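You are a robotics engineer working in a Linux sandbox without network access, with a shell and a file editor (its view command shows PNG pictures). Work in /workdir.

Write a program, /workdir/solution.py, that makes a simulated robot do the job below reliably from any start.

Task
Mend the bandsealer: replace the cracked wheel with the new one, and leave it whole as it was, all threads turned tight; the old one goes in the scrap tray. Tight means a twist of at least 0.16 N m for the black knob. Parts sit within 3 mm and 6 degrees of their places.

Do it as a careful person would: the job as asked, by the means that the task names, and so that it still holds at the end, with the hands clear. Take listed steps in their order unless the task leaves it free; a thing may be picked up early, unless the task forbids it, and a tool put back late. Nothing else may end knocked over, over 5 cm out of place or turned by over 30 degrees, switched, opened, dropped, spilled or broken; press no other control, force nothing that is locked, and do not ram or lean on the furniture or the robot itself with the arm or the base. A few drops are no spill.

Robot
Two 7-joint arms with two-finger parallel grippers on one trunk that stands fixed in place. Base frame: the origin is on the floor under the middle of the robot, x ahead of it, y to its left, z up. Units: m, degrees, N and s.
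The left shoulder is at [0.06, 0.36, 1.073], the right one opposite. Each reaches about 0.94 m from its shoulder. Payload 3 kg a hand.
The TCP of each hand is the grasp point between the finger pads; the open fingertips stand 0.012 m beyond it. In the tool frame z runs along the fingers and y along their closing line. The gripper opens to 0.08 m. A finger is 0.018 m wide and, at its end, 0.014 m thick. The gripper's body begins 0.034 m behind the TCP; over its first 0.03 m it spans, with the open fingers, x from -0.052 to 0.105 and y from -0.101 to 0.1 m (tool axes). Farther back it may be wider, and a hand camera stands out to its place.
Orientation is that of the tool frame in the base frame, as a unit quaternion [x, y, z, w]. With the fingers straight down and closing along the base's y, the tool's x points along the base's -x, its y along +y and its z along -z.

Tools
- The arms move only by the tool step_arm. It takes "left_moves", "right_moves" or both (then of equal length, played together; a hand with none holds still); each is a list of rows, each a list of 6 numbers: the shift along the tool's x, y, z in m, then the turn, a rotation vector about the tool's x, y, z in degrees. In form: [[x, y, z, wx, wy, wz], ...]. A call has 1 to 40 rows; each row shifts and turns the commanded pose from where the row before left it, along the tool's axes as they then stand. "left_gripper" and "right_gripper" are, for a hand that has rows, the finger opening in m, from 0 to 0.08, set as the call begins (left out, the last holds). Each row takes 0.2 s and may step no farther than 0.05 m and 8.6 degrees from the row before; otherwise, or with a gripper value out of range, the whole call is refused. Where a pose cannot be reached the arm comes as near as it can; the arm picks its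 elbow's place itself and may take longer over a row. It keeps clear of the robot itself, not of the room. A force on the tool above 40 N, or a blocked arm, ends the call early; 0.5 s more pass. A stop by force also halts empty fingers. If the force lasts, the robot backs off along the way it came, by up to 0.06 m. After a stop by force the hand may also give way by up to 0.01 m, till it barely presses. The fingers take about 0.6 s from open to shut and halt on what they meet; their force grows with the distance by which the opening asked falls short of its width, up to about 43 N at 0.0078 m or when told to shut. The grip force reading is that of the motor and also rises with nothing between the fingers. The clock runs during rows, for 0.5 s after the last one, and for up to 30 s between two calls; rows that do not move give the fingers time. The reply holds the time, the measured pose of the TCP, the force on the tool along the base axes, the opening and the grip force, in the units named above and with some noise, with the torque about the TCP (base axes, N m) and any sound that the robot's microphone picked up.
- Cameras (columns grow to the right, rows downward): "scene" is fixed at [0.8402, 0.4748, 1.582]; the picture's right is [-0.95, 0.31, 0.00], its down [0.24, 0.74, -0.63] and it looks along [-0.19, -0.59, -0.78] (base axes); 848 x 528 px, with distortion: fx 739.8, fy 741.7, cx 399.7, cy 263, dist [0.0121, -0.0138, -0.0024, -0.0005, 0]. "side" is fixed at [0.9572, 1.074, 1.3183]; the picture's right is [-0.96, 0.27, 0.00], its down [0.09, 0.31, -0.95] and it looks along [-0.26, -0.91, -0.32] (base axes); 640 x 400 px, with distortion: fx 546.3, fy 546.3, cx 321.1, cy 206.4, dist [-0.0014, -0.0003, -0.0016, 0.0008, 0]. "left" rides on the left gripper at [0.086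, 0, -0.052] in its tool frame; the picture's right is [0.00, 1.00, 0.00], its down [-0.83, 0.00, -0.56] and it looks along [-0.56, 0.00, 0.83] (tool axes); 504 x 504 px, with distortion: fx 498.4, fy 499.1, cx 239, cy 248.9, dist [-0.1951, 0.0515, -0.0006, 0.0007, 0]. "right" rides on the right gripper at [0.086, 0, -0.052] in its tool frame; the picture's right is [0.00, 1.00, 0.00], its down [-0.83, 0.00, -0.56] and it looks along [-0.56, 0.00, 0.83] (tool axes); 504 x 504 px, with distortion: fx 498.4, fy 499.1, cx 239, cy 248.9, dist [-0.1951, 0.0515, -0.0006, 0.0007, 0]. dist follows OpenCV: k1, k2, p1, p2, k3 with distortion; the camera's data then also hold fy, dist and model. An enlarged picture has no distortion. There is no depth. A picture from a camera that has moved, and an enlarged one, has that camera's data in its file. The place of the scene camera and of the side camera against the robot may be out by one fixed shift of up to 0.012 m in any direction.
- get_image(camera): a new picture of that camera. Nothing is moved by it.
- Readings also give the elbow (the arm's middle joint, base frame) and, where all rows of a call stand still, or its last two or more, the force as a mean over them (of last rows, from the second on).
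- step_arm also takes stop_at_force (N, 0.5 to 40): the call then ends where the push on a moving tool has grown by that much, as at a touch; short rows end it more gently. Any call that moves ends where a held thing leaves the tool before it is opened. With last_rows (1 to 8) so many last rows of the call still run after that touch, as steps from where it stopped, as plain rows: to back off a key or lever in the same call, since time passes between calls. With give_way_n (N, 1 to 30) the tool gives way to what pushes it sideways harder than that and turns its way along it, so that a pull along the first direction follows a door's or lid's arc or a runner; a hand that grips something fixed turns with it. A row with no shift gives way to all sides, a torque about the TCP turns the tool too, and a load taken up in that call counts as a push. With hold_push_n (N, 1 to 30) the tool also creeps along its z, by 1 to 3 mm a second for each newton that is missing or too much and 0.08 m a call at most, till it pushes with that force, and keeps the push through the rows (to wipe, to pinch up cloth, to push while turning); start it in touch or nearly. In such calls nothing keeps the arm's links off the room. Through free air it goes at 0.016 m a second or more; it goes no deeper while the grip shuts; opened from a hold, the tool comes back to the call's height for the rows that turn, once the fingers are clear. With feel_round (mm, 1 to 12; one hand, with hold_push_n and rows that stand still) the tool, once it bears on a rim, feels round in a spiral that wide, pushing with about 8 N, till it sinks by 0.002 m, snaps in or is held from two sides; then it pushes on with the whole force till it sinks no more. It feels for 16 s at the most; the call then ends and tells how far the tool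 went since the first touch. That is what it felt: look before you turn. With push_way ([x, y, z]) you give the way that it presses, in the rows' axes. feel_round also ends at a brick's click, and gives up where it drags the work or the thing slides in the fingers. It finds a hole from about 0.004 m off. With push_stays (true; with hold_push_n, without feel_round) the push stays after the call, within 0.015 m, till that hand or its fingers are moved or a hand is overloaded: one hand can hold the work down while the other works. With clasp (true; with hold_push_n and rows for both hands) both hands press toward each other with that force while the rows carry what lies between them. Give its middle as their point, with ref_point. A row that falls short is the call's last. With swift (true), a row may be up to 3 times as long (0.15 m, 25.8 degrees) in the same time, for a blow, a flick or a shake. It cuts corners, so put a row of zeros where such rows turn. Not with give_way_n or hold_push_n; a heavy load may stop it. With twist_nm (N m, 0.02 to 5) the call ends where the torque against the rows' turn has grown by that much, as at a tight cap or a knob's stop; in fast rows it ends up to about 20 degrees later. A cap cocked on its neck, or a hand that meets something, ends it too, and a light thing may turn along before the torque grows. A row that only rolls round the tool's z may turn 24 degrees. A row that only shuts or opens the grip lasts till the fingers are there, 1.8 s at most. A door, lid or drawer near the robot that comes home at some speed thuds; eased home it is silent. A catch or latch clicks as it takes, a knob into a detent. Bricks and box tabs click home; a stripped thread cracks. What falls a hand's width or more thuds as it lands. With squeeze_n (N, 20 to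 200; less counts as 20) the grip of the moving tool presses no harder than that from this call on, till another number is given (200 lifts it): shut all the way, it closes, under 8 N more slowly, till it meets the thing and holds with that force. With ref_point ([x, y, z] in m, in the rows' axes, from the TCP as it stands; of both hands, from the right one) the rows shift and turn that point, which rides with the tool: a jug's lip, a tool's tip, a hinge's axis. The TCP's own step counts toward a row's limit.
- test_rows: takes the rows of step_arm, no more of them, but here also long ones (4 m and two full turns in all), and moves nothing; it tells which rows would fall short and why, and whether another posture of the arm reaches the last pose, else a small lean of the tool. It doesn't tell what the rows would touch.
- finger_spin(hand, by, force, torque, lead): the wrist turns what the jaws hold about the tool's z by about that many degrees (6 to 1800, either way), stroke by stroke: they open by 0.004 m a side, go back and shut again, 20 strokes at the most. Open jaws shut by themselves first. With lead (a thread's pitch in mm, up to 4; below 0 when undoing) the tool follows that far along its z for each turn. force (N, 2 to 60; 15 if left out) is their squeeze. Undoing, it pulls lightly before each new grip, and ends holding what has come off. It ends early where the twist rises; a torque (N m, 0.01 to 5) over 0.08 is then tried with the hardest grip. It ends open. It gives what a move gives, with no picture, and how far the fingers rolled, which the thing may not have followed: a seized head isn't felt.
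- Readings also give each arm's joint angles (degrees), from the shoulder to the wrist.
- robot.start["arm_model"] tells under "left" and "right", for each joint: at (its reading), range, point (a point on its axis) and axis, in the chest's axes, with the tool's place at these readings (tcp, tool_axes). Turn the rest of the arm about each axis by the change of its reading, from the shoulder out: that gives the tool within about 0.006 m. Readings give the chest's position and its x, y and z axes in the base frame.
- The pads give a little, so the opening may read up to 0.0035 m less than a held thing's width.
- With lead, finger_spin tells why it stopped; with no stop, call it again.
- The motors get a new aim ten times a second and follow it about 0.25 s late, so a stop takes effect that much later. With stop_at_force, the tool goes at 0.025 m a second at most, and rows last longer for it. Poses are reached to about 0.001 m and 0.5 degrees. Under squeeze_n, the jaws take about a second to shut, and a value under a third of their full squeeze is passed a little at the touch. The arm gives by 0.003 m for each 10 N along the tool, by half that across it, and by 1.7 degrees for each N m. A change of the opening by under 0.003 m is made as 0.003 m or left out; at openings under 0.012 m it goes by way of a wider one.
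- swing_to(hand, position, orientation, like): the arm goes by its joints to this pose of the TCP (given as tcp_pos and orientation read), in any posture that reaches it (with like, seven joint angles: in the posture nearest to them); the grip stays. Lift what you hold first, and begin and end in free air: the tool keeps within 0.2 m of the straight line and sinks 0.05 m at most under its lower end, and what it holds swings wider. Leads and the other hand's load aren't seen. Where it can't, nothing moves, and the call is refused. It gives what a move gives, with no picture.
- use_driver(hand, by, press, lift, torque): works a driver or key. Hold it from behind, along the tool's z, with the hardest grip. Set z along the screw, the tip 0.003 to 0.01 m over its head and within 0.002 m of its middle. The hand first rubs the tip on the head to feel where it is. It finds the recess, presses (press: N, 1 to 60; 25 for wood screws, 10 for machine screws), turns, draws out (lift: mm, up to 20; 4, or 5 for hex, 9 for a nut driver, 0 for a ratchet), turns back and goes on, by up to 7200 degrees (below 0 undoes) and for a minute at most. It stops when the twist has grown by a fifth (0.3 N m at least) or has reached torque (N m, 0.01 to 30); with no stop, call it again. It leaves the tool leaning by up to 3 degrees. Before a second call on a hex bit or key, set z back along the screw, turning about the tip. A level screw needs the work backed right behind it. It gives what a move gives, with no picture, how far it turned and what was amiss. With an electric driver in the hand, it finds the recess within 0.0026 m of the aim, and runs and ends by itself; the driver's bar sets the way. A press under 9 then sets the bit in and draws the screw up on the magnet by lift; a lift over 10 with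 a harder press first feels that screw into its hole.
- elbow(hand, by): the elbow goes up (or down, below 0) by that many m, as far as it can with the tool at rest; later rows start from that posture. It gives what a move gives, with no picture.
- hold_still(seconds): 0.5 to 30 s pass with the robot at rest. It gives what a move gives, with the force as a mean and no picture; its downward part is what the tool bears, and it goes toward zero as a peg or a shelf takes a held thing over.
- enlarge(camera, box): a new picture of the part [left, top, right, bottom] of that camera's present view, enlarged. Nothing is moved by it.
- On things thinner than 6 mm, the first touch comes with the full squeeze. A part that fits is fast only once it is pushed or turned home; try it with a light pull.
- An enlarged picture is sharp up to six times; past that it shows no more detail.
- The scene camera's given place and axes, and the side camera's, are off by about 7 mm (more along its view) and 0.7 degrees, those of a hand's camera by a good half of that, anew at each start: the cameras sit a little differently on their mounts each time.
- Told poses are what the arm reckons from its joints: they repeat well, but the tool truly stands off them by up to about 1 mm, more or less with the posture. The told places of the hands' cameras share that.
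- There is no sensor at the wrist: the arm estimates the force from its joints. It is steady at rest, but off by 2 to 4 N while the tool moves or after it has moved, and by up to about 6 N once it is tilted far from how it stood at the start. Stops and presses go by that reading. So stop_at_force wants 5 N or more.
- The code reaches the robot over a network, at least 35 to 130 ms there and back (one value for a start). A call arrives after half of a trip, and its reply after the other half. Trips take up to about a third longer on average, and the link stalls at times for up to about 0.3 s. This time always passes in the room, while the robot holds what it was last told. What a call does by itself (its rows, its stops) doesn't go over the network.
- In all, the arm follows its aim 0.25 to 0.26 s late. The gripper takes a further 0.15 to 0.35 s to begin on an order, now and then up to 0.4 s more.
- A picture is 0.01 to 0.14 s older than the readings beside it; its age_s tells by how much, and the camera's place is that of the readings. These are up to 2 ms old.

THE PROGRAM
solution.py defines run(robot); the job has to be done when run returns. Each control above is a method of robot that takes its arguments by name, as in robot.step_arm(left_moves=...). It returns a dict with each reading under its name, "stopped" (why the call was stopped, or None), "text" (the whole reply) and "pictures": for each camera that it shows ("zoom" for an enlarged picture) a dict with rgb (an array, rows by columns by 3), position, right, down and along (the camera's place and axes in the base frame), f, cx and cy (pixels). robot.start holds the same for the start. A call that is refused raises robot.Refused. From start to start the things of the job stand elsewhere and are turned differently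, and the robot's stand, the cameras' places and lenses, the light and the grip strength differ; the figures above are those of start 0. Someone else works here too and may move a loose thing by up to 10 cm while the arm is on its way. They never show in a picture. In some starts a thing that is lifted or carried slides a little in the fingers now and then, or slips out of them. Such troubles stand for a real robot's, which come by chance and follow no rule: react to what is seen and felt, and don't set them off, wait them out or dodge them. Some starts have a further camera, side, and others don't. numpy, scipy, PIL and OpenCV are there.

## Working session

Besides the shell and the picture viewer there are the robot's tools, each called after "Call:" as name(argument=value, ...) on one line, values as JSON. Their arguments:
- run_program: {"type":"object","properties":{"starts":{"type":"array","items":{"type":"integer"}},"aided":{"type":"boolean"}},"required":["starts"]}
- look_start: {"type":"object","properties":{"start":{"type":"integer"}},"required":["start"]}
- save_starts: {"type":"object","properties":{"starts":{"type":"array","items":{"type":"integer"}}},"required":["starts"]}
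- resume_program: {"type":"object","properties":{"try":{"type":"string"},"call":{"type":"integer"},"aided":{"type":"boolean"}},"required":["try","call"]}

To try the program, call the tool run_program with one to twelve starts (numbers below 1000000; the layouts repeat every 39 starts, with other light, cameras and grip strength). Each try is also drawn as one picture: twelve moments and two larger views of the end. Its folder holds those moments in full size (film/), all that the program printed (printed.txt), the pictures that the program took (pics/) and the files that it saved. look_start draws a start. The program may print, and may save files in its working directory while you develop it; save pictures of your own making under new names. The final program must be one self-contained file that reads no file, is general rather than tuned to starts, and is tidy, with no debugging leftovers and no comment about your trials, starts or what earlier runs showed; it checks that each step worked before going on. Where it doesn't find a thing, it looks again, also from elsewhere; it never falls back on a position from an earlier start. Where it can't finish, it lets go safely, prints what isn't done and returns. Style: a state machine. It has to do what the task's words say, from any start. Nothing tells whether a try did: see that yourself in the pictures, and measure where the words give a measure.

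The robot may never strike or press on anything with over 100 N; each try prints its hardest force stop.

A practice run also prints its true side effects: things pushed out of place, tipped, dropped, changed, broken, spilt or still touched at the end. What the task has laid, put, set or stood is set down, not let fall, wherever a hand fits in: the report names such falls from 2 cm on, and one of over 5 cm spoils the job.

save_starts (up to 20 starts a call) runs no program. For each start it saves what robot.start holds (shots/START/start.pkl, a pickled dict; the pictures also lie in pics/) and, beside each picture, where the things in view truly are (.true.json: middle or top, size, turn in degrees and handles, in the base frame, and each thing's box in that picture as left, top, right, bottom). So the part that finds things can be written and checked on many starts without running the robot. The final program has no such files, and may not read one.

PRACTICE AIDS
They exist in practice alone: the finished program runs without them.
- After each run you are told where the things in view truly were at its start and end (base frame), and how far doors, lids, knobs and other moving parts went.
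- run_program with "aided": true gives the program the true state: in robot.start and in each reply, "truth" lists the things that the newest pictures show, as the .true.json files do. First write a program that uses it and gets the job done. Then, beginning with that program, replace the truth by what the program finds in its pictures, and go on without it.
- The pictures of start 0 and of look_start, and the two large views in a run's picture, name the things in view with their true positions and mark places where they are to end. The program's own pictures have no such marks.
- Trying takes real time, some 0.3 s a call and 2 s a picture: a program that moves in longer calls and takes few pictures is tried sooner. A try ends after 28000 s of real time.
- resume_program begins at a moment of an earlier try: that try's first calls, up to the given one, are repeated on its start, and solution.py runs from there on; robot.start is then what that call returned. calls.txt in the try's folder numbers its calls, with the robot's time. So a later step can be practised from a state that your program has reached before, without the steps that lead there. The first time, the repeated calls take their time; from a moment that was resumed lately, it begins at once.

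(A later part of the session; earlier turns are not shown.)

```bash
cd /workdir && cat src/c_fit.py src/d_hand.py
```

```text
# ----------------------------------------------------------------------------------- outline fits
# An outline is a list of edges (points, towards, image): the image rises across the edge in the
# direction "towards". All are given in the frame of the thing that they belong to.

def circle(radius, z, count=48):
    angles = np.linspace(0, 2 * np.pi, count, endpoint=False)
    return np.stack([radius * np.cos(angles), radius * np.sin(angles), np.full(count, float(z))], 1)


def line(a, b, towards, image, count=10):
    return np.linspace(a, b, count), np.tile(np.asarray(towards, float), (count, 1)), image


def rim(radius, z, image, sign=1, count=48):
    return circle(radius, z, count), sign * circle(1.0, 0, count), image


def arc(radius, z, image, eye, near, side, sign=1, count=48):
    """The half of a cylinder's upper (side 1) or lower (side -1) rim that is near the eye, or the other half."""
    points, outward = circle(radius, z, count), circle(1.0, 0, count)
    facing = ((eye - points) * outward).sum(1) * (1 if near else -1)
    order = np.roll(np.arange(count), -facing.argmin())
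    order = order[facing[order] > 0]
    return points[order], sign * (outward[order] * (abs(unit(eye)[2]) > 0.15) + 0.2 * side * UP), image


def drum(radius, top, foot, image, eye, sign=1, count=48):
    """The two arcs that bound a cylinder as the eye sees it."""
    return [arc(radius, top, image, eye, eye[2] < top, 1, sign, count),
            arc(radius, foot, image, eye, eye[2] > foot, -1, sign, count)]


def flanks(section, top, foot, image, eye):
    """The two lines that bound a prism's sides as the eye sees it."""
    sights = section - eye
    bearings = np.arctan2(np.cross(-eye, sights)[:, 2], sights[:, :2] @ -eye[:2])
    corners = section[[bearings.argmin(), bearings.argmax()]]
    count = int(10 * np.hypot(*unit(eye)[:2]) ** 2)
    return [line(corner + top * UP, corner + foot * UP, unit(corner), image, count) for corner in corners]


def tyre_outline(view, eye):
    top, foot = -0.0025, 0.0025 - WHEEL_H
    return drum(WHEEL_R, top, foot, view.colourless, eye) + flanks(circle(WHEEL_R, 0), top, foot, view.colourless, eye)


def wheel_outline(view, eye):
    edges = tyre_outline(view, eye)
    if unit(eye)[2] > 0.15:
        edges += drum(HUB_R, -0.0002, -HUB_H, view.colourless, eye, -1)
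        for quarter in range(4):
            out, along = turn("z", 90 * quarter)[:, :2].T
            edges.append(line(HOLE_HALF * (out - 0.75 * along), HOLE_HALF * (out + 0.75 * along), out, view.light))
    return edges


def knob_outline(view, eye):
    def lobed(points):
        angle = np.arctan2(points[:, 1], points[:, 0])
        return points * (1 - KNOB_LOBE / KNOB_R * np.outer(1 - np.cos(8 * angle), [1, 1, 0]))

    top, foot = -KNOB_CHAMFER, KNOB_CHAMFER - KNOB_H
    arcs = drum(KNOB_R, top, foot, view.shade, eye, 1, 96)
    edges = flanks(lobed(circle(KNOB_R, 0, 96)), top, foot, view.shade, eye)
    if unit(eye)[2] > 0.15:
        arcs.append(arc(KNOB_R, top, view.shade, eye, True, 0, -1, 96))
        edges.append(rim(BORE_R, 0, view.shade))
    return edges + [(lobed(points), towards, image) for points, towards, image in arcs]


def sealer_outline(view, eye):
    """The tyre of the wheel on the shaft, and the tops of the drive wheel and the pulleys."""
    discs = [(DRIVE_WHEEL, rim(DRIVE_WHEEL_R, 0, view.light, sign=-1))]
    discs += [(middle, rim(PULLEY_R, 0, view.colourless, sign=-1, count=24)) for middle in PULLEYS]
    return tyre_outline(view, eye) + [(points + middle, towards, image) for middle, (points, towards, image) in discs]


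def finger_outline(view, eye):
    """The edges of the dark finger pads, in the frame of the camera on its nominal mount."""
    half, top, tip, thick, edges = 0.0086, -0.00613, 0.00948, 0.0094, []
    for side in (-1, 1):
        near, far, outer = (side * (view.opening / 2 + y) for y in (0.0025, thick - 0.002, thick))
        edges += [line([half, outer, top + 0.002], [half, outer, tip - 0.003], [0, side, 0], view.light),
                  line([half, near, top], [half, far, top], [-1, 0, 0], view.light),
                  line([half - 0.0005, near, tip], [half - 0.0005, far, tip], [1, 0, 1], view.light)]
    return [(apply(inverse(CAMERA_MOUNT), points), towards @ CAMERA_MOUNT[:3, :3], image)
            for points, towards, image in edges]


def projected(view, frame, outline):
    """For each edge of an outline: its points, their pixels, the normals there, and its image."""
    local = inverse(view.camera) @ frame
    for points, towards, image in outline(view, inverse(local)[:3, 3]):
        if len(points) >= 3:
            uv = view.pixels(apply(local, points))
            tangent = np.gradient(uv, axis=0)
            normal = tangent[:, ::-1] * [1, -1] / (np.linalg.norm(tangent, axis=1, keepdims=True) + 1e-9)
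            normal *= np.sign(((view.pixels(apply(local, points + 1e-4 * towards)) - uv) * normal).sum(1))[:, None]
            yield points, uv, normal, image


def sweep(view, frame, outline, radius):
    """Slide an outline of about this radius over the picture, nearer and farther too.

    Gives the best contrast across its edges, and the pose where that is found.
    """
    local = apply(inverse(view.camera), frame[:3, 3])
    scale, middle = view.focal[0] / max(local[2], 0.05), view.pixels(local)
    step = max(0.001 * scale, 1.5)
    across = np.arange(-7, 8) * step
    zooms = 1 + np.arange(-3, 4) * min(0.7 * step / (radius * scale), 0.012 / max(local[2], 0.05))
    trials = np.stack(np.meshgrid(across, across, zooms), -1).reshape(-1, 1, 3)
    total, count = 0, 0
    for _, uv, normal, image in projected(view, frame, outline):
        centres = middle + trials[..., :2] + (uv - middle) * trials[..., 2:]
        outer, inner = (view.sample(image, centres + side * 0.8 * step * normal, np.nan) for side in (1, -1))
        total, count = total + np.nansum(np.clip((outer - inner) / 0.15, -1, 1), 1), count + len(uv)
    *shift, zoom = trials[np.argmax(total), 0]
    sight = view.sights(np.add(middle, shift))
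    moved = unit(sight) * np.linalg.norm(local) / zoom - local
    return np.max(total) / count, pose(view.camera[:3, :3] @ moved) @ frame


def find_edges(view, frame, outline, reach, masked):
    """Search across each edge of an outline; gives model points, pixels found, edge normals and the count tried."""
    steps = np.arange(-reach, reach + 0.01, 0.25)
    found, tried, total = [], 0, 0
    for points, uv, normal, image in projected(view, frame, outline):
        across = uv[:, None] + steps[:, None] * normal[:, None]
        profile = map_coordinates(image, [across[..., 1], across[..., 0]], order=1, mode="nearest")
        slope = gaussian_filter1d(profile, 3 + reach / 4, axis=1, order=1, mode="nearest") / 0.25
        peak = (slope * (1 - 0.5 * (steps / reach) ** 2)).argmax(1)
        inner, row = np.clip(peak, 1, len(steps) - 2), np.arange(len(uv))
        before, at, after = slope[row, inner - 1], slope[row, inner], slope[row, inner + 1]
        offset = steps[inner] + np.clip((before - after) / np.minimum(before - 2 * at + after, -1e-9), -4, 4) / 8
        seen = (uv > 3).all(1) & (uv < view.size - 4).all(1)
        if masked:
            seen[seen] = view.clear[uv[seen, 1].astype(int), uv[seen, 0].astype(int)]
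        good = seen & (peak == inner) & (at > 0.008)
        tried, total = tried + seen.sum(), total + len(seen)
        found.append((points[good], (uv + offset[:, None] * normal)[good], normal[good]))
    return (*(np.concatenate(column) for column in zip(*found)), max(tried, 0.45 * total))


def fit_outline(view, guess, outline, slack, reaches=(0.0012, 0.0007, 0.0005), masked=True):
    """Refine a pose by its outline. slack: how far each of the six coordinates is free to stray.

    Gives the pose and the share of the visible outline that was found where the pose puts it.
    """
    x, slack, to_camera = np.zeros(6), np.asarray(slack, float), inverse(view.camera)
    scale = view.focal[0] / max(apart(view.camera, guess)[0], 0.11)
    for reach in np.clip(scale * np.array(reaches), 2.5, 16):
        points, pixels, normals, tried = find_edges(view, nudge(guess, x * slack), outline, reach, masked)
        if len(points) < 20:
            return guess, 0.0

        def misses(x):
            return ((view.pixels(apply(to_camera @ nudge(guess, x * slack), points)) - pixels) * normals).sum(1)

        def residuals(x):
            return np.append(np.arcsinh(misses(x) / (0.15 * reach)), x)

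        x = least_squares(residuals, x, loss="soft_l1", f_scale=1.0, max_nfev=15).x
    return nudge(guess, x * slack), float((abs(misses(x)) < 1.0).sum() / tried)


def measure_mount(view):
    """The hand camera's true place on the tool, from where it sees the fingers; None if unclear."""
    points, towards, _ = zip(*finger_outline(view, None))
    points, towards = np.concatenate(points), np.concatenate(towards)
    across, deep = np.arange(-0.010, 0.0101, 0.001), np.arange(-0.02, 0.0201, 0.001)
    shifts = np.stack(np.meshgrid(across, across, deep), -1).reshape(-1, 1, 3)
    shade = cv2.GaussianBlur(view.shade, (0, 0), 1.5)
    outer, inner = (view.sample(shade, view.pixels(points + shifts + step * towards), np.nan) for step in (0.001, -0.001))
    guess = view.camera @ pose(shifts[np.nansum(np.clip(outer - inner, -0.5, 0.5), 1).argmax(), 0])
    slack, reaches = [0.003] * 3 + [0.01, 0.01, 0.3], (0.002, 0.001, 0.0005, 0.0005)
    seen, share = fit_outline(view, guess, finger_outline, slack, reaches, masked=False)
    return CAMERA_MOUNT @ inverse(seen) @ view.camera if share > 0.8 else None


@dataclass(eq=False)
class Part:
    """A loose part, alike on both faces: what it looks like, how it is gripped, and where it was last seen."""
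    name: str
    colour: str
    face_outline: Callable  # its outline for an eye above its middle
    radius: float
    height: float
    symmetry: int  # it looks the same when turned by this angle
    keyed: bool  # whether it matters how it is turned
    depth: float  # the TCP grips it this far under its top
    pose: np.ndarray = None  # None while its place is not known
    last: np.ndarray = None  # where to look for it first

    @property
    def foot(self):
        """Points spread over its underside."""
        return np.vstack([circle(self.radius * share, -self.height, 24) for share in (0.2, 0.6, 1)])

    @property
    def rims(self):
        return np.vstack([circle(self.radius - 0.0005, z, 24) for z in (0, -self.height)])

    @property
    def flip(self):
        return pose(-self.height * UP, turn("x", 180))

    def middle(self, place):
        return apply(place, -self.height / 2 * UP)

    def toppled(self, place):
        """Poses with the same middle, in all the ways in which it may lie."""
        return [pose(self.middle(place), rotation) @ pose(self.height / 2 * UP) for rotation in TOPPLES]

    def flat(self, place):
        """The pose into which it settles from a tipped one."""
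        return yawed(yaw_of(place), np.append(self.middle(place)[:2], self.underside(place) + self.height))

    def tipped(self, tools, tip):
        """Tool poses that set it down on its rim, tipped by an angle, in place of flat."""
        rise = self.radius * abs(np.sin(np.radians(tip))) + (self.height - self.depth) * (np.cos(np.radians(tip)) - 1)
        return raised(tools @ pose(np.zeros(3), turn("y", tip)), rise)

    def stayed(self, before, after):
        change = inverse(before) @ after
        distance, angle = apart(np.eye(4), change)
        return distance < 0.004 and (angle if self.keyed else tilt_of(change)) < 8

    def note(self, place):
        self.pose = place if tilt_of(place) > LEVEL else levelled(place)

    def lose(self, near):
        self.pose, self.last = None, near[:3, 3]

    def outline(self, view, eye):
        if eye[2] > -self.height / 2:
            return self.face_outline(view, eye)
        return [(apply(self.flip, points), towards @ self.flip[:3, :3], image)
                for points, towards, image in self.face_outline(view, apply(self.flip, eye))]

    def underside(self, place):
        """The height of its lowest point."""
        return apply(place, self.rims)[:, 2].min()

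    def likeness(self, view, place):
        """How well its colour fills its silhouette at a pose, and ends there: 1 at best."""
        inside = np.zeros(view.clear.shape, np.uint8)
        cv2.fillConvexPoly(inside, cv2.convexHull(np.rint(view.project(apply(place, self.rims))).astype(np.int32)), 1)
        width = 0.25 * self.radius * view.focal[0] / apart(view.camera, place)[0]
        disc = cv2.getStructuringElement(cv2.MORPH_ELLIPSE, (2 * round(width) + 1,) * 2)
        bands = ((inside > cv2.erode(inside, disc)) & view.clear, (cv2.dilate(inside, disc) > inside) & view.clear)
        filled, spilt = (view.colours[self.colour][band].sum() / max(band.sum(), 1) for band in bands)
        return filled - spilt

    def measure(self, view, guess, others=(), tilt=0.3):
        """Its pose near a guess or near any of some other poses, and a rating of that: 1 at best."""
        def likeliest(starts, count):
            swept = [sweep(view, start, self.outline, self.radius) for start in starts]
            return [place for _, place in sorted(swept, key=lambda item: -item[0])[:count]]

        places = likeliest([guess, *others], 2 + len(others) // 10) if len(others) else [guess]
        turns = [yawed(self.symmetry * quarter / 4) for quarter in range(4)]
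        starts = [guess] + [start for place in places for start in likeliest([place @ yaw for yaw in turns], 2)]
        tilt = 5.0 if len(others) or tilt_of(guess) > LEVEL else tilt
        fits = [fit_outline(view, start, self.outline, [0.003] * 3 + [tilt, tilt, self.symmetry / 6]) for start in starts]
        fits = [(found, share * self.likeness(view, found)) for found, share in fits]
        found, rating = max(fits, key=lambda fit: fit[1] * (1.1 if fit is fits[0] else 1))
        if found[:3, 2] @ guess[:3, 2] < 0:
            found = found @ self.flip
        turned = yaw_of(inverse(guess) @ found)
        return found @ yawed(wrap(turned, self.symmetry) - turned), rating


# ------------------------------------------------------------------------------------------ hands

class Setback(Exception):
    """A step did not work out; the job recovers and tries again."""


class Hand:
    """One arm with its gripper and camera. Both hands share one dict of the latest readings."""

    def __init__(self, robot, name, readings):
        self.robot, self.name, self.readings = robot, name, readings
        model = readings["arm_model"][name]
        self.shoulder = np.add(readings["chest position"], model["point"][0])
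        self.roll_sense, self.roll_middle = np.sign(model["axis"][6][2]), np.mean(model["range"][6])
        self.mount, self.calibrated = CAMERA_MOUNT, False
        self.part, self.held = None, None  # what it holds, and that part's pose in the tool frame

    @property
    def tool(self):
        rotation = Rotation.from_quat(self.readings[self.name + "_orientation"]).as_matrix()
        return pose(self.readings[self.name + "_tcp_pos"], rotation)

    @property
    def opening(self):
        return self.readings[self.name + "_opening"]

    @property
    def skin(self):
        """Points on the hand and on what it holds, in the tool frame."""
        skin = hand_skin(self.opening)
        return np.vstack([skin, apply(self.held, self.part.foot), apply(self.held, self.part.rims)]) if self.part else skin

    def call(self, control, **arguments):
        reply = getattr(self.robot, control)(**arguments)
        self.readings.update(reply)
        return reply

    def azimuth(self, tools):
        offset = tools[..., :2, 3] - self.shoulder[:2]
        return np.degrees(np.arctan2(offset[..., 1], offset[..., 0]))

    def roll(self, tools):
        """About how far the last joint would stand from the middle of its range."""
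        return wrap(yaw_of(tools) - self.azimuth(tools) - self.roll_sense * self.roll_middle)

    def turn_between(self, start, goal):
        """The change of yaw from a pose like the present one to a goal, the way that the wrist can."""
        short = wrap(yaw_of(goal) - yaw_of(start))
        rolled = self.roll_sense * (self.readings[self.name + "_joint angles"][6] - self.roll_middle)
        wanted = self.roll(goal) - rolled + wrap(self.azimuth(goal) - self.azimuth(start))
        return np.where(abs(short) < 5, short, wanted + wrap(short - wanted))

    def wrist(self, tools):
        along = tools[..., :3, 2]
        flange = tools[..., :3, 3] - WRIST_BACK * along
        outward = flange - self.shoulder
        return flange - WRIST_ASIDE * unit(outward - along * (outward * along).sum(-1, keepdims=True))

    def strain(self, tools):
        """The cost of poses for the arm: 0 well within its reach, infinite beyond it."""
        stretch, roll = np.linalg.norm(self.wrist(tools) - self.shoulder, axis=-1), abs(self.roll(tools))
        cost = (np.maximum(stretch - 0.65, 0) / 0.04) ** 2 + (np.maximum(0.29 - stretch, 0) / 0.04) ** 2 + (roll / 150) ** 4
        return np.where((stretch > 0.235) & (stretch < 0.714) & (roll < 155), cost, np.inf)

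    def path(self, start, goal, step):
        """Poses along the straight way from start to goal."""
        yaw, change = yaw_of(start), float(self.turn_between(start, goal))
        leans = Rotation.from_matrix([turn("z", -yaw) @ start[:3, :3], turn("z", -yaw - change) @ goal[:3, :3]])
        angle = abs(change) + np.degrees((leans[0].inv() * leans[1]).magnitude())
        shares = np.linspace(0, 1, 2 + int(max(apart(start, goal)[0] / step, angle / 8)))
        return np.array([pose((1 - s) * start[:3, 3] + s * goal[:3, 3], turn("z", yaw + s * change) @ lean)
                         for s, lean in zip(shares, Slerp([0, 1], leans)(shares).as_matrix())])

    def step(self, rows, **options):
        """Play some rows. Tells whether they ran to their end."""
        stopped = self.call("step_arm", **{self.name + "_moves": rows}, **options)["stopped"]
        self.check_grip()
        return not stopped

    def move(self, goal, step=0.03, guard=None):
        """Go straight to a pose; with guard (N), stop at a touch. Tells whether the way was free."""
        poses = self.path(self.tool, goal, step)
        steps = inverse(poses[:-1]) @ poses[1:]
        turns = Rotation.from_matrix(steps[:, :3, :3]).as_rotvec(degrees=True)
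        rows, options = np.hstack([steps[:, :3, 3], turns]).tolist() + [STILL], {"stop_at_force": guard} if guard else {}
        return all(self.step(rows[first:first + 40], **options) for first in range(0, len(rows), 40))

    def go(self, goal, step=0.03, guard=None):
        """A move that has to arrive."""
        if self.move(goal, step, guard) and apart(self.tool, goal)[0] > 0.002:
            self.move(goal, 0.005, TOUCH)
        distance, angle = apart(self.tool, goal)
        if distance > 0.004 or angle > 3:
            raise Setback(f"the {self.name} hand stopped {distance * 1000:.0f} mm short")

    def settle(self, goal, within):
        """Take up the sideways error that the joints' friction leaves of a move."""
        for _ in range(4):
            level = raised(goal, self.tool[2, 3] - goal[2, 3])
            distance, angle = apart(self.tool, level)
            if distance < within and angle < 0.7:
                break
            self.move(level, 0.003, TOUCH)

    def grip(self, opening):
        self.call("step_arm", **{self.name + "_moves": [STILL], self.name + "_gripper": opening}, squeeze_n=SQUEEZE)

    def open(self, opening):
        if abs(self.opening - opening) > 0.003:
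            self.grip(opening)

    def check_grip(self):
        if self.part and self.opening < 2 * self.part.radius - 0.008:
            part, self.part = self.part, None
            part.lose(self.tool)
            raise Setback(f"the {part.name} slipped out of the fingers")

    def view(self):
        picture, tool = self.call("get_image", camera=self.name)["pictures"][self.name], self.tool
        if not self.calibrated and not self.part:
            mount = measure_mount(View(picture, tool @ CAMERA_MOUNT, tool, self.opening))
            if mount is not None:
                self.mount, self.calibrated = mount, True
        return View(picture, tool @ self.mount, tool, self.opening)
```

```bash
cd /workdir && cat src/e_room.py src/f_job.py
```

```text
# -------------------------------------------------------------------------------------- clearance

def box_skin(box, spacing):
    """Points spread over the faces of a box (x from, x to, y from, y to, z from, z to)."""
    low, high = np.reshape(box, (3, 2)).T
    axes = [np.linspace(a, b, 2 + int((b - a) / spacing)) for a, b in zip(low, high)]
    points = np.stack(np.meshgrid(*axes), -1).reshape(-1, 3)
    return points[((points == low) | (points == high)).any(1)]


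def beside_deck(x, y):
    """How far places in the sealer's frame lie outside its deck."""
    return np.maximum.reduce([DECK_BOX[0] - x, x - DECK_BOX[1], DECK_BOX[2] - y, y - DECK_BOX[3]])


def hand_skin(opening):
    finger = np.array([[x, opening / 2 + share * np.interp(z, *FINGER_TAPER), z]
                       for x in (-0.01, 0, 0.01) for share in (0, 0.5, 1) for z in np.linspace(-0.034, 0.012, 8)])
    return np.vstack([finger, finger * [1, -1, 1], *(box_skin(box, 0.013) for box in HAND_BOXES)])


class Room:
    """Heights of all that stands on the bench, on a grid in the sealer's frame."""
    CELL, HALF, LEVELS = 0.002, 0.55, 190

    def __init__(self):
        self.points = np.zeros((0, 3))  # what stereo has shown, in the base frame
        self.grid = Plan((0, 0), self.HALF, self.CELL).at(0.0)
        self.to_sealer = self.heights = self.distance = None

    def cells(self, points):
        """Grid indices (level, row, column) of points in the sealer's frame."""
        index = np.rint((points - [-self.HALF, -self.HALF, BENCH_Z]) / self.CELL).astype(int)
        return tuple(np.moveaxis(np.clip(index, 0, [len(self.grid) - 1] * 2 + [self.LEVELS - 1]), -1, 0)[::-1])

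    def strange_things(self):
        """Heights of what stereo has shown beside the sealer, taller than any loose part."""
        x, y, z = (points := apply(self.to_sealer, self.points)).T
        points = points[(beside_deck(x, y) > 0.025) & (z > BENCH_Z + 0.048) & (np.maximum(abs(x), abs(y)) < self.HALF)]
        heights = np.full(self.grid.shape[:2], BENCH_Z, np.float32)
        np.maximum.at(heights, self.cells(points)[1:], points[:, 2] + 0.006)
        heights = cv2.morphologyEx(heights, cv2.MORPH_CLOSE, np.ones((21, 21)))
        return cv2.dilate(heights, cv2.getStructuringElement(cv2.MORPH_ELLIPSE, (5, 5)))

    def update(self, sealer, tray, parts):
        """Work out the distance to the nearest thing. Height over a thing counts threefold."""
        self.to_sealer = inverse(sealer)
        heights, x, y = self.strange_things(), self.grid[..., 0], self.grid[..., 1]
        solids = [((x >= x0) & (x <= x1) & (y >= y0) & (y <= y1), top) for x0, x1, y0, y1, top in SEALER_BOXES]
        posts = list(SEALER_POSTS)
        for part in parts:
            middle, rims = (apply(self.to_sealer, p) for p in (part.middle(part.pose), apply(part.pose, part.rims)))
            posts.append((np.append(middle[:2], rims[:, 2].max()), np.linalg.norm((rims - middle)[:, :2], axis=1).max()))
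        solids += [(np.hypot(x - top[0], y - top[1]) <= radius, top[2]) for top, radius in posts]
        if tray is not None:
            outside = (abs(apply(inverse(tray) @ sealer, self.grid)[..., :2]) - TRAY_HALF).max(2)
            solids.append(((outside < 0.002) & (outside > -TRAY_WALL - 0.001), BENCH_Z + TRAY_H))
        for mask, top in solids:
            heights[mask] = np.maximum(heights[mask], top)
        if np.array_equal(heights, self.heights):
            return
        self.heights, self.distance, below = heights, np.zeros((self.LEVELS, *heights.shape), np.uint8), 0
        for level in range(1, self.LEVELS):
            free = (heights < BENCH_Z + level * self.CELL).astype(np.uint8)
            below = np.minimum(cv2.distanceTransform(free, cv2.DIST_L2, 5), below + 3)
            self.distance[level] = np.minimum(below * self.CELL * 1000, 255)

    def gap(self, points):
        return self.distance[self.cells(apply(self.to_sealer, points))] / 1000

    def hidden(self, cameras, point, radius):
        """The share of a ring round a point that each camera cannot see."""
        ends = point + circle(radius, 0.006, 6)
        sights = np.linspace(cameras[..., None, :3, 3], ends, 50)
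        return (self.gap(sights).min(0) == 0).mean(-1)

    def clearance(self, hand, tools, skin):
        """For a list of tool poses, the least gap of the skin's points, the wrist and the forearm."""
        points = skin @ tools[:, :3, :3].transpose(0, 2, 1) + tools[:, None, :3, 3]
        wrist, along = hand.wrist(tools), tools[:, :3, 2]
        inward = unit(hand.shoulder - wrist)
        arm = [tools[:, :3, 3] - back * along for back in (0.15, 0.21)] + [wrist + up * inward for up in (0.06, 0.12)]
        arm += [wrist + aside * unit(np.cross(along, inward)) for aside in (-0.04, 0, 0.04)]
        return np.minimum(self.gap(points).min(1), self.gap(np.array(arm) - 2 / 3 * ARM_R * UP).min(0) - ARM_R)

    def cost(self, hand, tools, skin):
        """The cost of tool poses at which a part is taken or left, with the way in and out."""
        shape, tools = tools.shape[:-2], tools.reshape(-1, 4, 4)
        lifted = tools.copy()
        lifted[:, 2, 3] = np.maximum(tools[:, 2, 3], 0.05 - self.to_sealer[2, 3])
        cost = np.max([hand.strain(poses) for poses in (tools, backed(tools), lifted)], 0)
        cost = np.where(abs(tools[:, 2, 1]) < 0.15, cost + (lean_of(tools) / 30) ** 2, np.inf)
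        fit = np.isfinite(cost)
        gap = np.min([self.clearance(hand, backed(tools[fit], back), skin) for back in (0, 0.015, 0.035, HOVER)], 0)
        cost[fit] += np.where(gap > 0.003, (np.maximum(0.02 - gap, 0) / 0.008) ** 2, np.inf)
        return cost.reshape(shape)


# ---------------------------------------------------------------------------- looking and handling

@dataclass
class Berth:
    """Where a part may be taken or left: at one of some places, turned by any multiple of step."""
    places: list
    step: int = 10
    play: float = LEAVE_PLAY
    lean: float = None  # given for the shaft, where only the fitter works and leans by this at most

    @property
    def tips(self):
        return TIPS if self.lean is None else TIPS[:1]


class Worker:
    """Knows where things are, and can look for, take and put down the loose parts."""

    def __init__(self, robot):
        readings = dict(robot.start)
        self.robot, self.room = robot, Room()
        self.hands = [Hand(robot, name, readings) for name in ("left", "right")]
        self.hand = self.fitter = self.hands[0]  # the hand in use, and the one that works at the shaft
        self.sealer = self.tray = None
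        self.knob = Part("knob", "dark", knob_outline, KNOB_R, KNOB_H, 45, False, 0.003)
        self.old = Part("cracked wheel", "brown", wheel_outline, WHEEL_R, WHEEL_H, 90, False, 0.002)
        self.new = Part("new wheel", "red", wheel_outline, WHEEL_R, WHEEL_H, 90, True, 0.002)

    @property
    def bench(self):
        return USUAL_BENCH if self.sealer is None else self.sealer[2, 3] + BENCH_Z

    def on_shaft(self, place):
        return np.linalg.norm(place[:2, 3] - self.sealer[:2, 3]) < 0.006 and tilt_of(place) < 15

    def over_shaft(self, height):
        """The tool upright on the shaft's axis, with its camera on the side away from the drive wheel."""
        return self.sealer @ tool_pose(height * UP, 90)

    def handiest(self, point):
        return min(self.hands, key=lambda hand: abs(np.linalg.norm(point[:2] - hand.shoulder[:2]) - 0.52))

    def map_room(self, without=None):
        parts = [part for part in (self.knob, self.old, self.new)
                 if part not in (without, self.hand.part) and part.pose is not None]
        self.room.update(self.sealer, self.tray, parts)

    # Getting about.

    def use(self, hand):
        """Work with this hand from now on; the other one waits at its own side."""
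        if hand is not self.hand:
            self.park()
            self.hand = hand

    def park(self):
        self.travel(tool_pose(self.hand.shoulder + [0.3, 0.1 * np.sign(self.hand.shoulder[1]), 0.08], 0))

    def travel(self, goal):
        """Go to a pose in free air, rising on the way as far as the things in between require."""
        for corner in [goal] if self.sealer is None else self.way_to(goal):
            distance, angle = apart(self.hand.tool, corner)
            if distance > 0.002 or angle > 1:
                self.hand.go(corner)

    def way_to(self, goal):
        hand, start = self.hand, self.hand.tool
        self.map_room()
        for height in np.arange(min(start[2, 3], goal[2, 3]), self.bench + HIGH + 0.06, 0.01):
            first, last = (raised(end, max(height - end[2, 3], 0)) for end in (start, goal))
            if self.room.clearance(hand, raised(hand.path(first, last, 0.01), -0.008), hand.skin).min() > 0.012:
                return first, last, goal
        raise Setback("there is no clear way")

    # Looking.

    def overlook(self, point, attempt=0, height=HIGH):
        """A picture of a place from above; further attempts look from other sides."""
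        hand = self.hand
        tools = np.array([tool_pose([0, 0, 0], yaw, lean) for yaw in YAWS for lean in range(-20, 31, 10)])
        cameras = tools @ hand.mount
        length = (self.bench + height + cameras[:, 2, 3] - point[2]) / -cameras[:, 2, 2]
        tools[:, :3, 3] = point - length[:, None] * cameras[:, :3, 2] - cameras[:, :3, 3]
        side = np.degrees(np.arctan2(*(point[:2] - FRONT)[::-1])) + (0, 50, -50)[attempt % 3]
        cost = hand.strain(tools) + (wrap(yaw_of(tools) - side) / 40) ** 2 + (3 * length / height - 4) ** 2
        cost += (np.linalg.norm(tools[:, :2, 3] - FRONT, axis=1) / 0.3) ** 4
        if self.sealer is not None:
            self.map_room()
            cost += 30 * self.room.hidden(tools @ hand.mount, point, 0.035)
            cost[self.room.clearance(hand, tools, hand.skin) < 0.05] = np.inf
        if np.isfinite(cost.min()):
            if not hand.part:
                hand.open(0.06)
            self.travel(tools[cost.argmin()])
        return hand.view()

    def scan(self, view):
        """Add what a view shows to the map, with two more pictures from close by."""
        views, inward = [view], np.append(unit(self.hand.shoulder[:2] - view.tool[:2, 3]), 0)
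        back = unit(view.tool[:3, 0] * [1, 1, 0])
        for shift in (0.04 * np.cross(UP, inward) + 0.01 * UP, 0.035 * back + 0.025 * UP):
            self.hand.move(pose(shift) @ view.tool)
            views.append(self.hand.view())
        self.room.points = np.vstack([self.room.points, stereo_points(views)])

    def leads(self, last, spot):
        """Places worth a look: the last known one, what the fixed cameras suggest, the whole bench."""
        if last is not None:
            yield np.append(last[:2], self.bench)
        middle = FRONT + [0.2, 0] if self.sealer is None else self.sealer[:2, 3]
        cameras = [name for name in ("scene", "side") if name in self.robot.start["pictures"]]
        views = [View(self.robot.get_image(camera=name)["pictures"][name]) for name in cameras]
        spots = [item for view in views for item in spot(view, Plan(middle, 0.6, 0.003))]
        for _, place in sorted(spots, key=lambda item: -item[0])[:4]:
            yield place[:3, 3]
        for x, y in ((0, 0), (0, 0.25), (0, -0.25), (0.22, 0.12), (0.22, -0.12), (-0.22, 0.12), (-0.22, -0.12)):
            yield np.append(middle + [x, y], self.bench)

    def find_sealer(self):
        for attempt, point in enumerate(self.leads(None, spot_sealer)):
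            self.use(self.handiest(point))
            view = self.overlook(point, attempt)
            for _, guess in spot_sealer(view, Plan(point, 0.3)):
                found, share = fit_outline(view, guess, sealer_outline, [0.01] * 3 + [0.3, 0.3, 5],
                                           (0.008, 0.005, 0.003, 0.001, 0.001))
                if share > 0.55:
                    self.sealer = levelled(found)
                    return
        raise Setback("the sealer is not to be seen")

    def find_tray(self):
        spot = partial(spot_tray, bench=self.bench, least=0.2)
        for attempt, point in enumerate(self.leads(None if self.tray is None else self.tray[:3, 3], spot)):
            view = self.overlook(point, attempt)
            for _, self.tray in spot_tray(view, Plan(point, 0.3), self.bench):
                return view
        raise Setback("the scrap tray is not to be seen")

    def supported(self, part, place, margin):
        """Whether there is anything for a part to rest on at a pose: the bench, the tray or the sealer."""
        x, y, _ = apply(inverse(self.sealer), part.middle(place))
        height, by_tray = part.underside(place) - self.sealer[2, 3], self.tray is not None and apart(self.tray, place)[0] < 0.1
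        on_sealer = beside_deck(x, y) < margin / 2 and DECK_Z - margin < height < STUD_TOP + margin
        return on_sealer or beside_deck(x, y) > 0 and -margin < height - BENCH_Z < margin + TRAY_H * by_tray

    def spots(self, part, view, plan):
        """Candidates (score, pose) for a part: lone patches of its colour and size, on the bench or the sealer."""
        found = []
        for floor in self.sealer[2, 3] + np.array([BENCH_Z, DECK_Z, 0.004]):
            patch = view.read(view.colours[part.colour], plan.at(floor + part.height / 2))
            score = plan.ring_mean(patch, 0, part.radius) - plan.ring_mean(patch, 1.4 * part.radius, 1.9 * part.radius)
            found += [(value, pose(point)) for value, point in plan.peaks(score, floor + part.height, 0.3, 8)]
        return sorted((item for item in found if self.supported(part, item[1], 0.02)), key=lambda item: -item[0])

    def identify(self, part, view, guesses):
        """Fits (pose, rating) of a part, standing or toppled, near any of some guesses; the best first."""
        def sound(fits):
            return [(found, rating) for found, rating in fits if self.supported(part, found, 0.015)]

        fits = sound(part.measure(view, guess) for guess in guesses[:6])
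        if all(rating < GOOD for _, rating in fits):
            fits += sound(part.measure(view, guess, part.toppled(guess)) for guess in guesses[:3])
        return sorted(fits, key=lambda fit: -fit[1])

    def detect(self, part, view, plan):
        return self.identify(part, view, [place for _, place in self.spots(part, view, plan)])

    def find(self, part):
        """Where a part is. If that is not known, search from high up and then look closer."""
        if part.pose is not None:
            return part.pose
        for attempt, point in enumerate(self.leads(part.last, partial(self.spots, part))):
            view, tried = self.overlook(point, attempt), []
            candidates = [place for place, rating in self.detect(part, view, Plan(point, 0.3)) if rating > FAINT]
            if candidates:
                self.scan(view)
                self.map_room()
            for place in candidates:
                if all(apart(place, other)[0] > 0.03 for other in tried) and len(tried) < 3:
                    tried.append(place)
                    if self.room.hidden(view.camera, place[:3, 3], 0.01) < 0.6 and self.confirm(part, place):
                        return part.pose
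        raise Setback(f"the {part.name} is not to be seen")

    def confirm(self, part, place):
        """Tells whether a closer look, too, shows a part at a pose."""
        view = self.overlook(part.middle(place), height=LOW)
        for found, rating in self.identify(part, view, [place])[:1]:
            if rating > FAIR and np.linalg.norm(part.middle(found) - part.middle(place)) < 0.025:
                part.note(found)
                self.scan(view)
        return part.pose is not None

    def refine(self, part, view=None):
        """Measure a part from close by. Tells whether it is about where it was thought to be."""
        view, expected = view or self.hand.view(), part.pose
        fits = [part.measure(view, expected)]
        if fits[0][1] < GOOD:
            fits += self.detect(part, view, Plan(expected[:2, 3], 0.12))
        found, rating = max(fits, key=lambda fit: fit[1] * (1.3 if fit is fits[0] else 1))
        if rating < FAIR:
            part.lose(expected)
            return False
        part.note(found)
        return part.stayed(expected, part.pose)

    # Choosing grips.

    def costs(self, hand, part, berth, tools):
        """What it costs a hand to serve a berth with each of these tool poses."""
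        cost = self.room.cost(hand, tools, hand_skin(2 * part.radius + berth.play))
        if berth.lean is None:
            return cost
        turned = wrap(yaw_of(tools) - yaw_of(self.over_shaft(0)))
        allowed = (hand is self.fitter) & (abs(turned) < 50) & (lean_of(tools) < berth.lean)
        return np.where(allowed, cost + (turned / 45) ** 2, np.inf)

    def grip_costs(self, hand, part, berth, rows=PLAIN_ROWS, tips=(0,)):
        """The cost of each grip on a part at a berth."""
        tools = np.array([backed(place, part.depth) @ GRIPS[rows] for place in berth.places])
        costs = np.min([self.costs(hand, part, berth, part.tipped(tools, tip)) + (tip / 15) ** 2 for tip in tips], (0, 1))
        return np.min([np.roll(costs, shift, 1) for shift in range(0, len(YAWS), berth.step // YAWS.step)], 0)

    def rests(self, part):
        """Free places to leave a part for a while."""
        places = [self.sealer @ pose(foot + part.height * UP) for foot in RESTS]
        return [place for place in places if self.room.gap(apply(raised(place, 0.012), part.foot)).min() > 0.003]

    def plan(self, part, berth):
        """The hand and tool pose to take a part to a berth, and the resting place on the way if one is needed."""
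        def taking(hand, place, rows=PLAIN_ROWS):
            here = Berth([place], 360, TAKE_PLAY, 25 if self.on_shaft(place) else None)
            hovering = backed(backed(place, part.depth) @ GRIPS[rows]) @ hand.mount
            blind = 10 * self.room.hidden(hovering, place[:3, 3], part.radius)
            return self.grip_costs(hand, part, here, rows) + GRIP_COSTS[rows] + blind + (hand is not self.hand)

        self.map_room(without=part)
        there = {hand: self.grip_costs(hand, part, berth) for hand in self.hands}
        options = [(taking(hand, part.pose) + there[hand], PLAIN_ROWS, hand, part.pose, None) for hand in self.hands]
        if min(option[0].min() for option in options) > 12:
            onwards = [(Berth([place], 90), min((taking(hand, place) + there[hand]).min() for hand in self.hands))
                       for place in self.rests(part)]
            tips = TIPS if tilt_of(part.pose) > LEVEL else TIPS[:1]
            for hand, place in product(self.hands, [part.pose, part.pose @ part.flip][:1 + (tilt_of(part.pose) > 60)]):
                here = taking(hand, place, ALL_ROWS)
                rows = here.min(1).argsort()[:12]
                options += [(here[rows] + self.grip_costs(hand, part, rest, rows, tips) + 2 * onward + 3, rows, hand, place, rest)
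                            for rest, onward in onwards if np.isfinite(here.min() + onward)]
        costs, rows, hand, part.pose, rest = min(options, key=lambda option: option[0].min())
        if not np.isfinite(costs.min()):
            raise Setback(f"the {part.name} cannot be reached")
        return hand, backed(part.pose, part.depth) @ GRIPS[rows].reshape(-1, 4, 4)[costs.argmin()], rest

    # Handling.

    def approach(self, hand, part, tool):
        """Bring the open fingers round a part. Tells whether it stayed in its place meanwhile."""
        offset = pose(tool[:3, 3] - part.pose[:3, 3], tool[:3, :3])
        self.use(hand)
        if not hand.calibrated:
            self.overlook(part.pose[:3, 3])
        hand.open(2 * part.radius + TAKE_PLAY)
        self.travel(backed(tool))
        if not self.refine(part):
            return False
        tool = pose(part.pose[:3, 3]) @ offset
        hand.go(backed(tool, 0.035))
        hand.go(tool, 0.005, TOUCH)
        hand.settle(tool, 0.001)
        if self.room.hidden(tool @ hand.mount, part.pose[:3, 3], part.radius) > 0 or self.refine(part):
            return True
        hand.go(backed(tool))
        return False

    def lift(self, part):
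        """Close the fingers on a part, and draw it up off the shaft and away from what stands close by."""
        hand = self.hand
        hand.grip(0.0)
        if abs(hand.opening - 2 * part.radius) > 0.004:
            part.lose(part.pose)
            raise Setback(f"the fingers did not close on the {part.name}")
        hand.part, hand.held = part, inverse(hand.tool) @ part.pose
        stud = self.sealer[2, 3] + STUD_TOP - part.underside(part.pose)
        if not hand.move(raised(hand.tool, 0.012 + max(stud, 0) * self.on_shaft(part.pose)), 0.005, PULL):
            self.put(part.pose)
            raise Setback(f"the {part.name} is stuck")
        self.map_room()
        tools = np.array([pose(shift) @ hand.tool for shift in [(0, 0, 0), *circle(0.012, 0, 12)]])
        gaps = np.minimum(self.room.clearance(hand, tools, hand.skin), 0.012) * np.isfinite(hand.strain(tools))
        if gaps.argmax():
            hand.go(tools[gaps.argmax()], 0.004, TOUCH)

    def reach_for(self, part, berth):
        """Get the open fingers round a part, in a grip fit for a berth. Gives the resting place, if one is needed."""
        for _ in range(4):
            self.find(part)
            hand, tool, rest = self.plan(part, berth)
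            if self.approach(hand, part, tool):
                return rest
        raise Setback(f"the {part.name} does not stay in one place")

    def take(self, part, berth):
        """End up holding a part in a grip fit for a berth, changing grip or hand at a resting place if need be."""
        if self.hand.part is part:
            return
        for _ in range(3):
            rest = self.reach_for(part, berth)
            self.lift(part)
            if rest is None:
                return
            self.put(self.carry(rest, 0.04))
        raise Setback(f"there is no good grip on the {part.name}")

    def gauge(self):
        """Measure how the part sits in the fingers, where it may slide or swing. Tells whether it is as thought."""
        hand, view = self.hand, self.hand.view()
        part, expected = hand.part, hand.tool @ hand.held
        found, rating = part.measure(view, expected, tilt=3.0)
        if rating < GOOD:
            swung = [hand.tool @ pose(np.zeros(3), turn("y", swing)) @ hand.held for swing in range(-75, 76, 10)]
            found, rating = part.measure(view, expected, swung)
        if rating < FAINT:
            return True
        change = inverse(expected) @ found
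        hand.held = hand.held @ (change if tilt_of(change) > 2.5 else levelled(change))
        return part.stayed(expected, found)

    def carry(self, berth, height):
        """Bring the held part to a height over a berth. Gives the pose at which it is to be left."""
        hand, part = self.hand, self.hand.part
        flat = np.array([place @ yawed(angle) for place in berth.places for angle in range(0, 360, berth.step)])
        self.map_room()
        for _ in range(3):
            tools = np.concatenate([part.tipped(flat @ inverse(hand.held), tip) for tip in berth.tips])
            cost = self.costs(hand, part, berth, tools) + np.repeat(berth.tips, len(flat)) ** 2 / 15 ** 2
            cost += (hand.turn_between(hand.tool, tools) / 200) ** 2
            cost += np.linalg.norm(tools[:, :3, 3] - hand.tool[:3, 3], axis=1) / 0.1
            if not np.isfinite(cost.min()):
                break
            goal = tools[cost.argmin()] @ hand.held
            self.travel(raised(tools[cost.argmin()], height))
            if self.gauge():
                return goal
        raise Setback(f"the {part.name} cannot be put down as it is held")

    def put(self, goal):
        """Let the held part down to a pose, feeling for what is under it, and leave it there."""
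        hand = self.hand
        tool = goal @ inverse(hand.held)
        if hand.tool[2, 3] > tool[2, 3] + 0.03:
            hand.go(raised(tool, 0.035))
            hand.move(raised(tool, 0.006), 0.005, TOUCH)
        if hand.tool[2, 3] > tool[2, 3] + 0.014:
            raise Setback(f"something is in the {hand.part.name}'s way")
        if hand.move(raised(tool, -0.015), 0.002, TOUCH):
            raise Setback(f"there is nothing under the {hand.part.name}")
        self.release()

    def slip_over(self, goal, mouth):
        """Lower the held part over the stud to a pose; the close fit begins at the height mouth above that."""
        hand = self.hand
        tool = goal @ inverse(hand.held)
        clear = self.sealer[2, 3] + STUD_TOP - goal[2, 3] + hand.part.height + 0.004
        for height in sorted({clear, mouth + 0.004}, reverse=True):
            hand.go(raised(tool, height), 0.003, TOUCH)
            hand.settle(raised(tool, height), 0.0005)
        hand.move(raised(tool, -0.002), 0.002, TOUCH)
        if hand.tool[2, 3] > tool[2, 3] + 0.003:
            down = (hand.tool[:3, :3].T @ -UP).tolist()
            hand.step([STILL] * 2, hold_push_n=12, feel_round=3, push_way=down)
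        if hand.tool[2, 3] > tool[2, 3] + 0.003:
            raise Setback(f"the {hand.part.name} does not go down over the shaft")

    def release(self):
        """Open the fingers, draw back and look where the part stands."""
        hand, part = self.hand, self.hand.part
        part.pose, hand.part = part.flat(hand.tool @ hand.held), None
        hand.open(2 * part.radius + LEAVE_PLAY)
        hand.go(backed(hand.tool), 0.015)
        self.refine(part)
```

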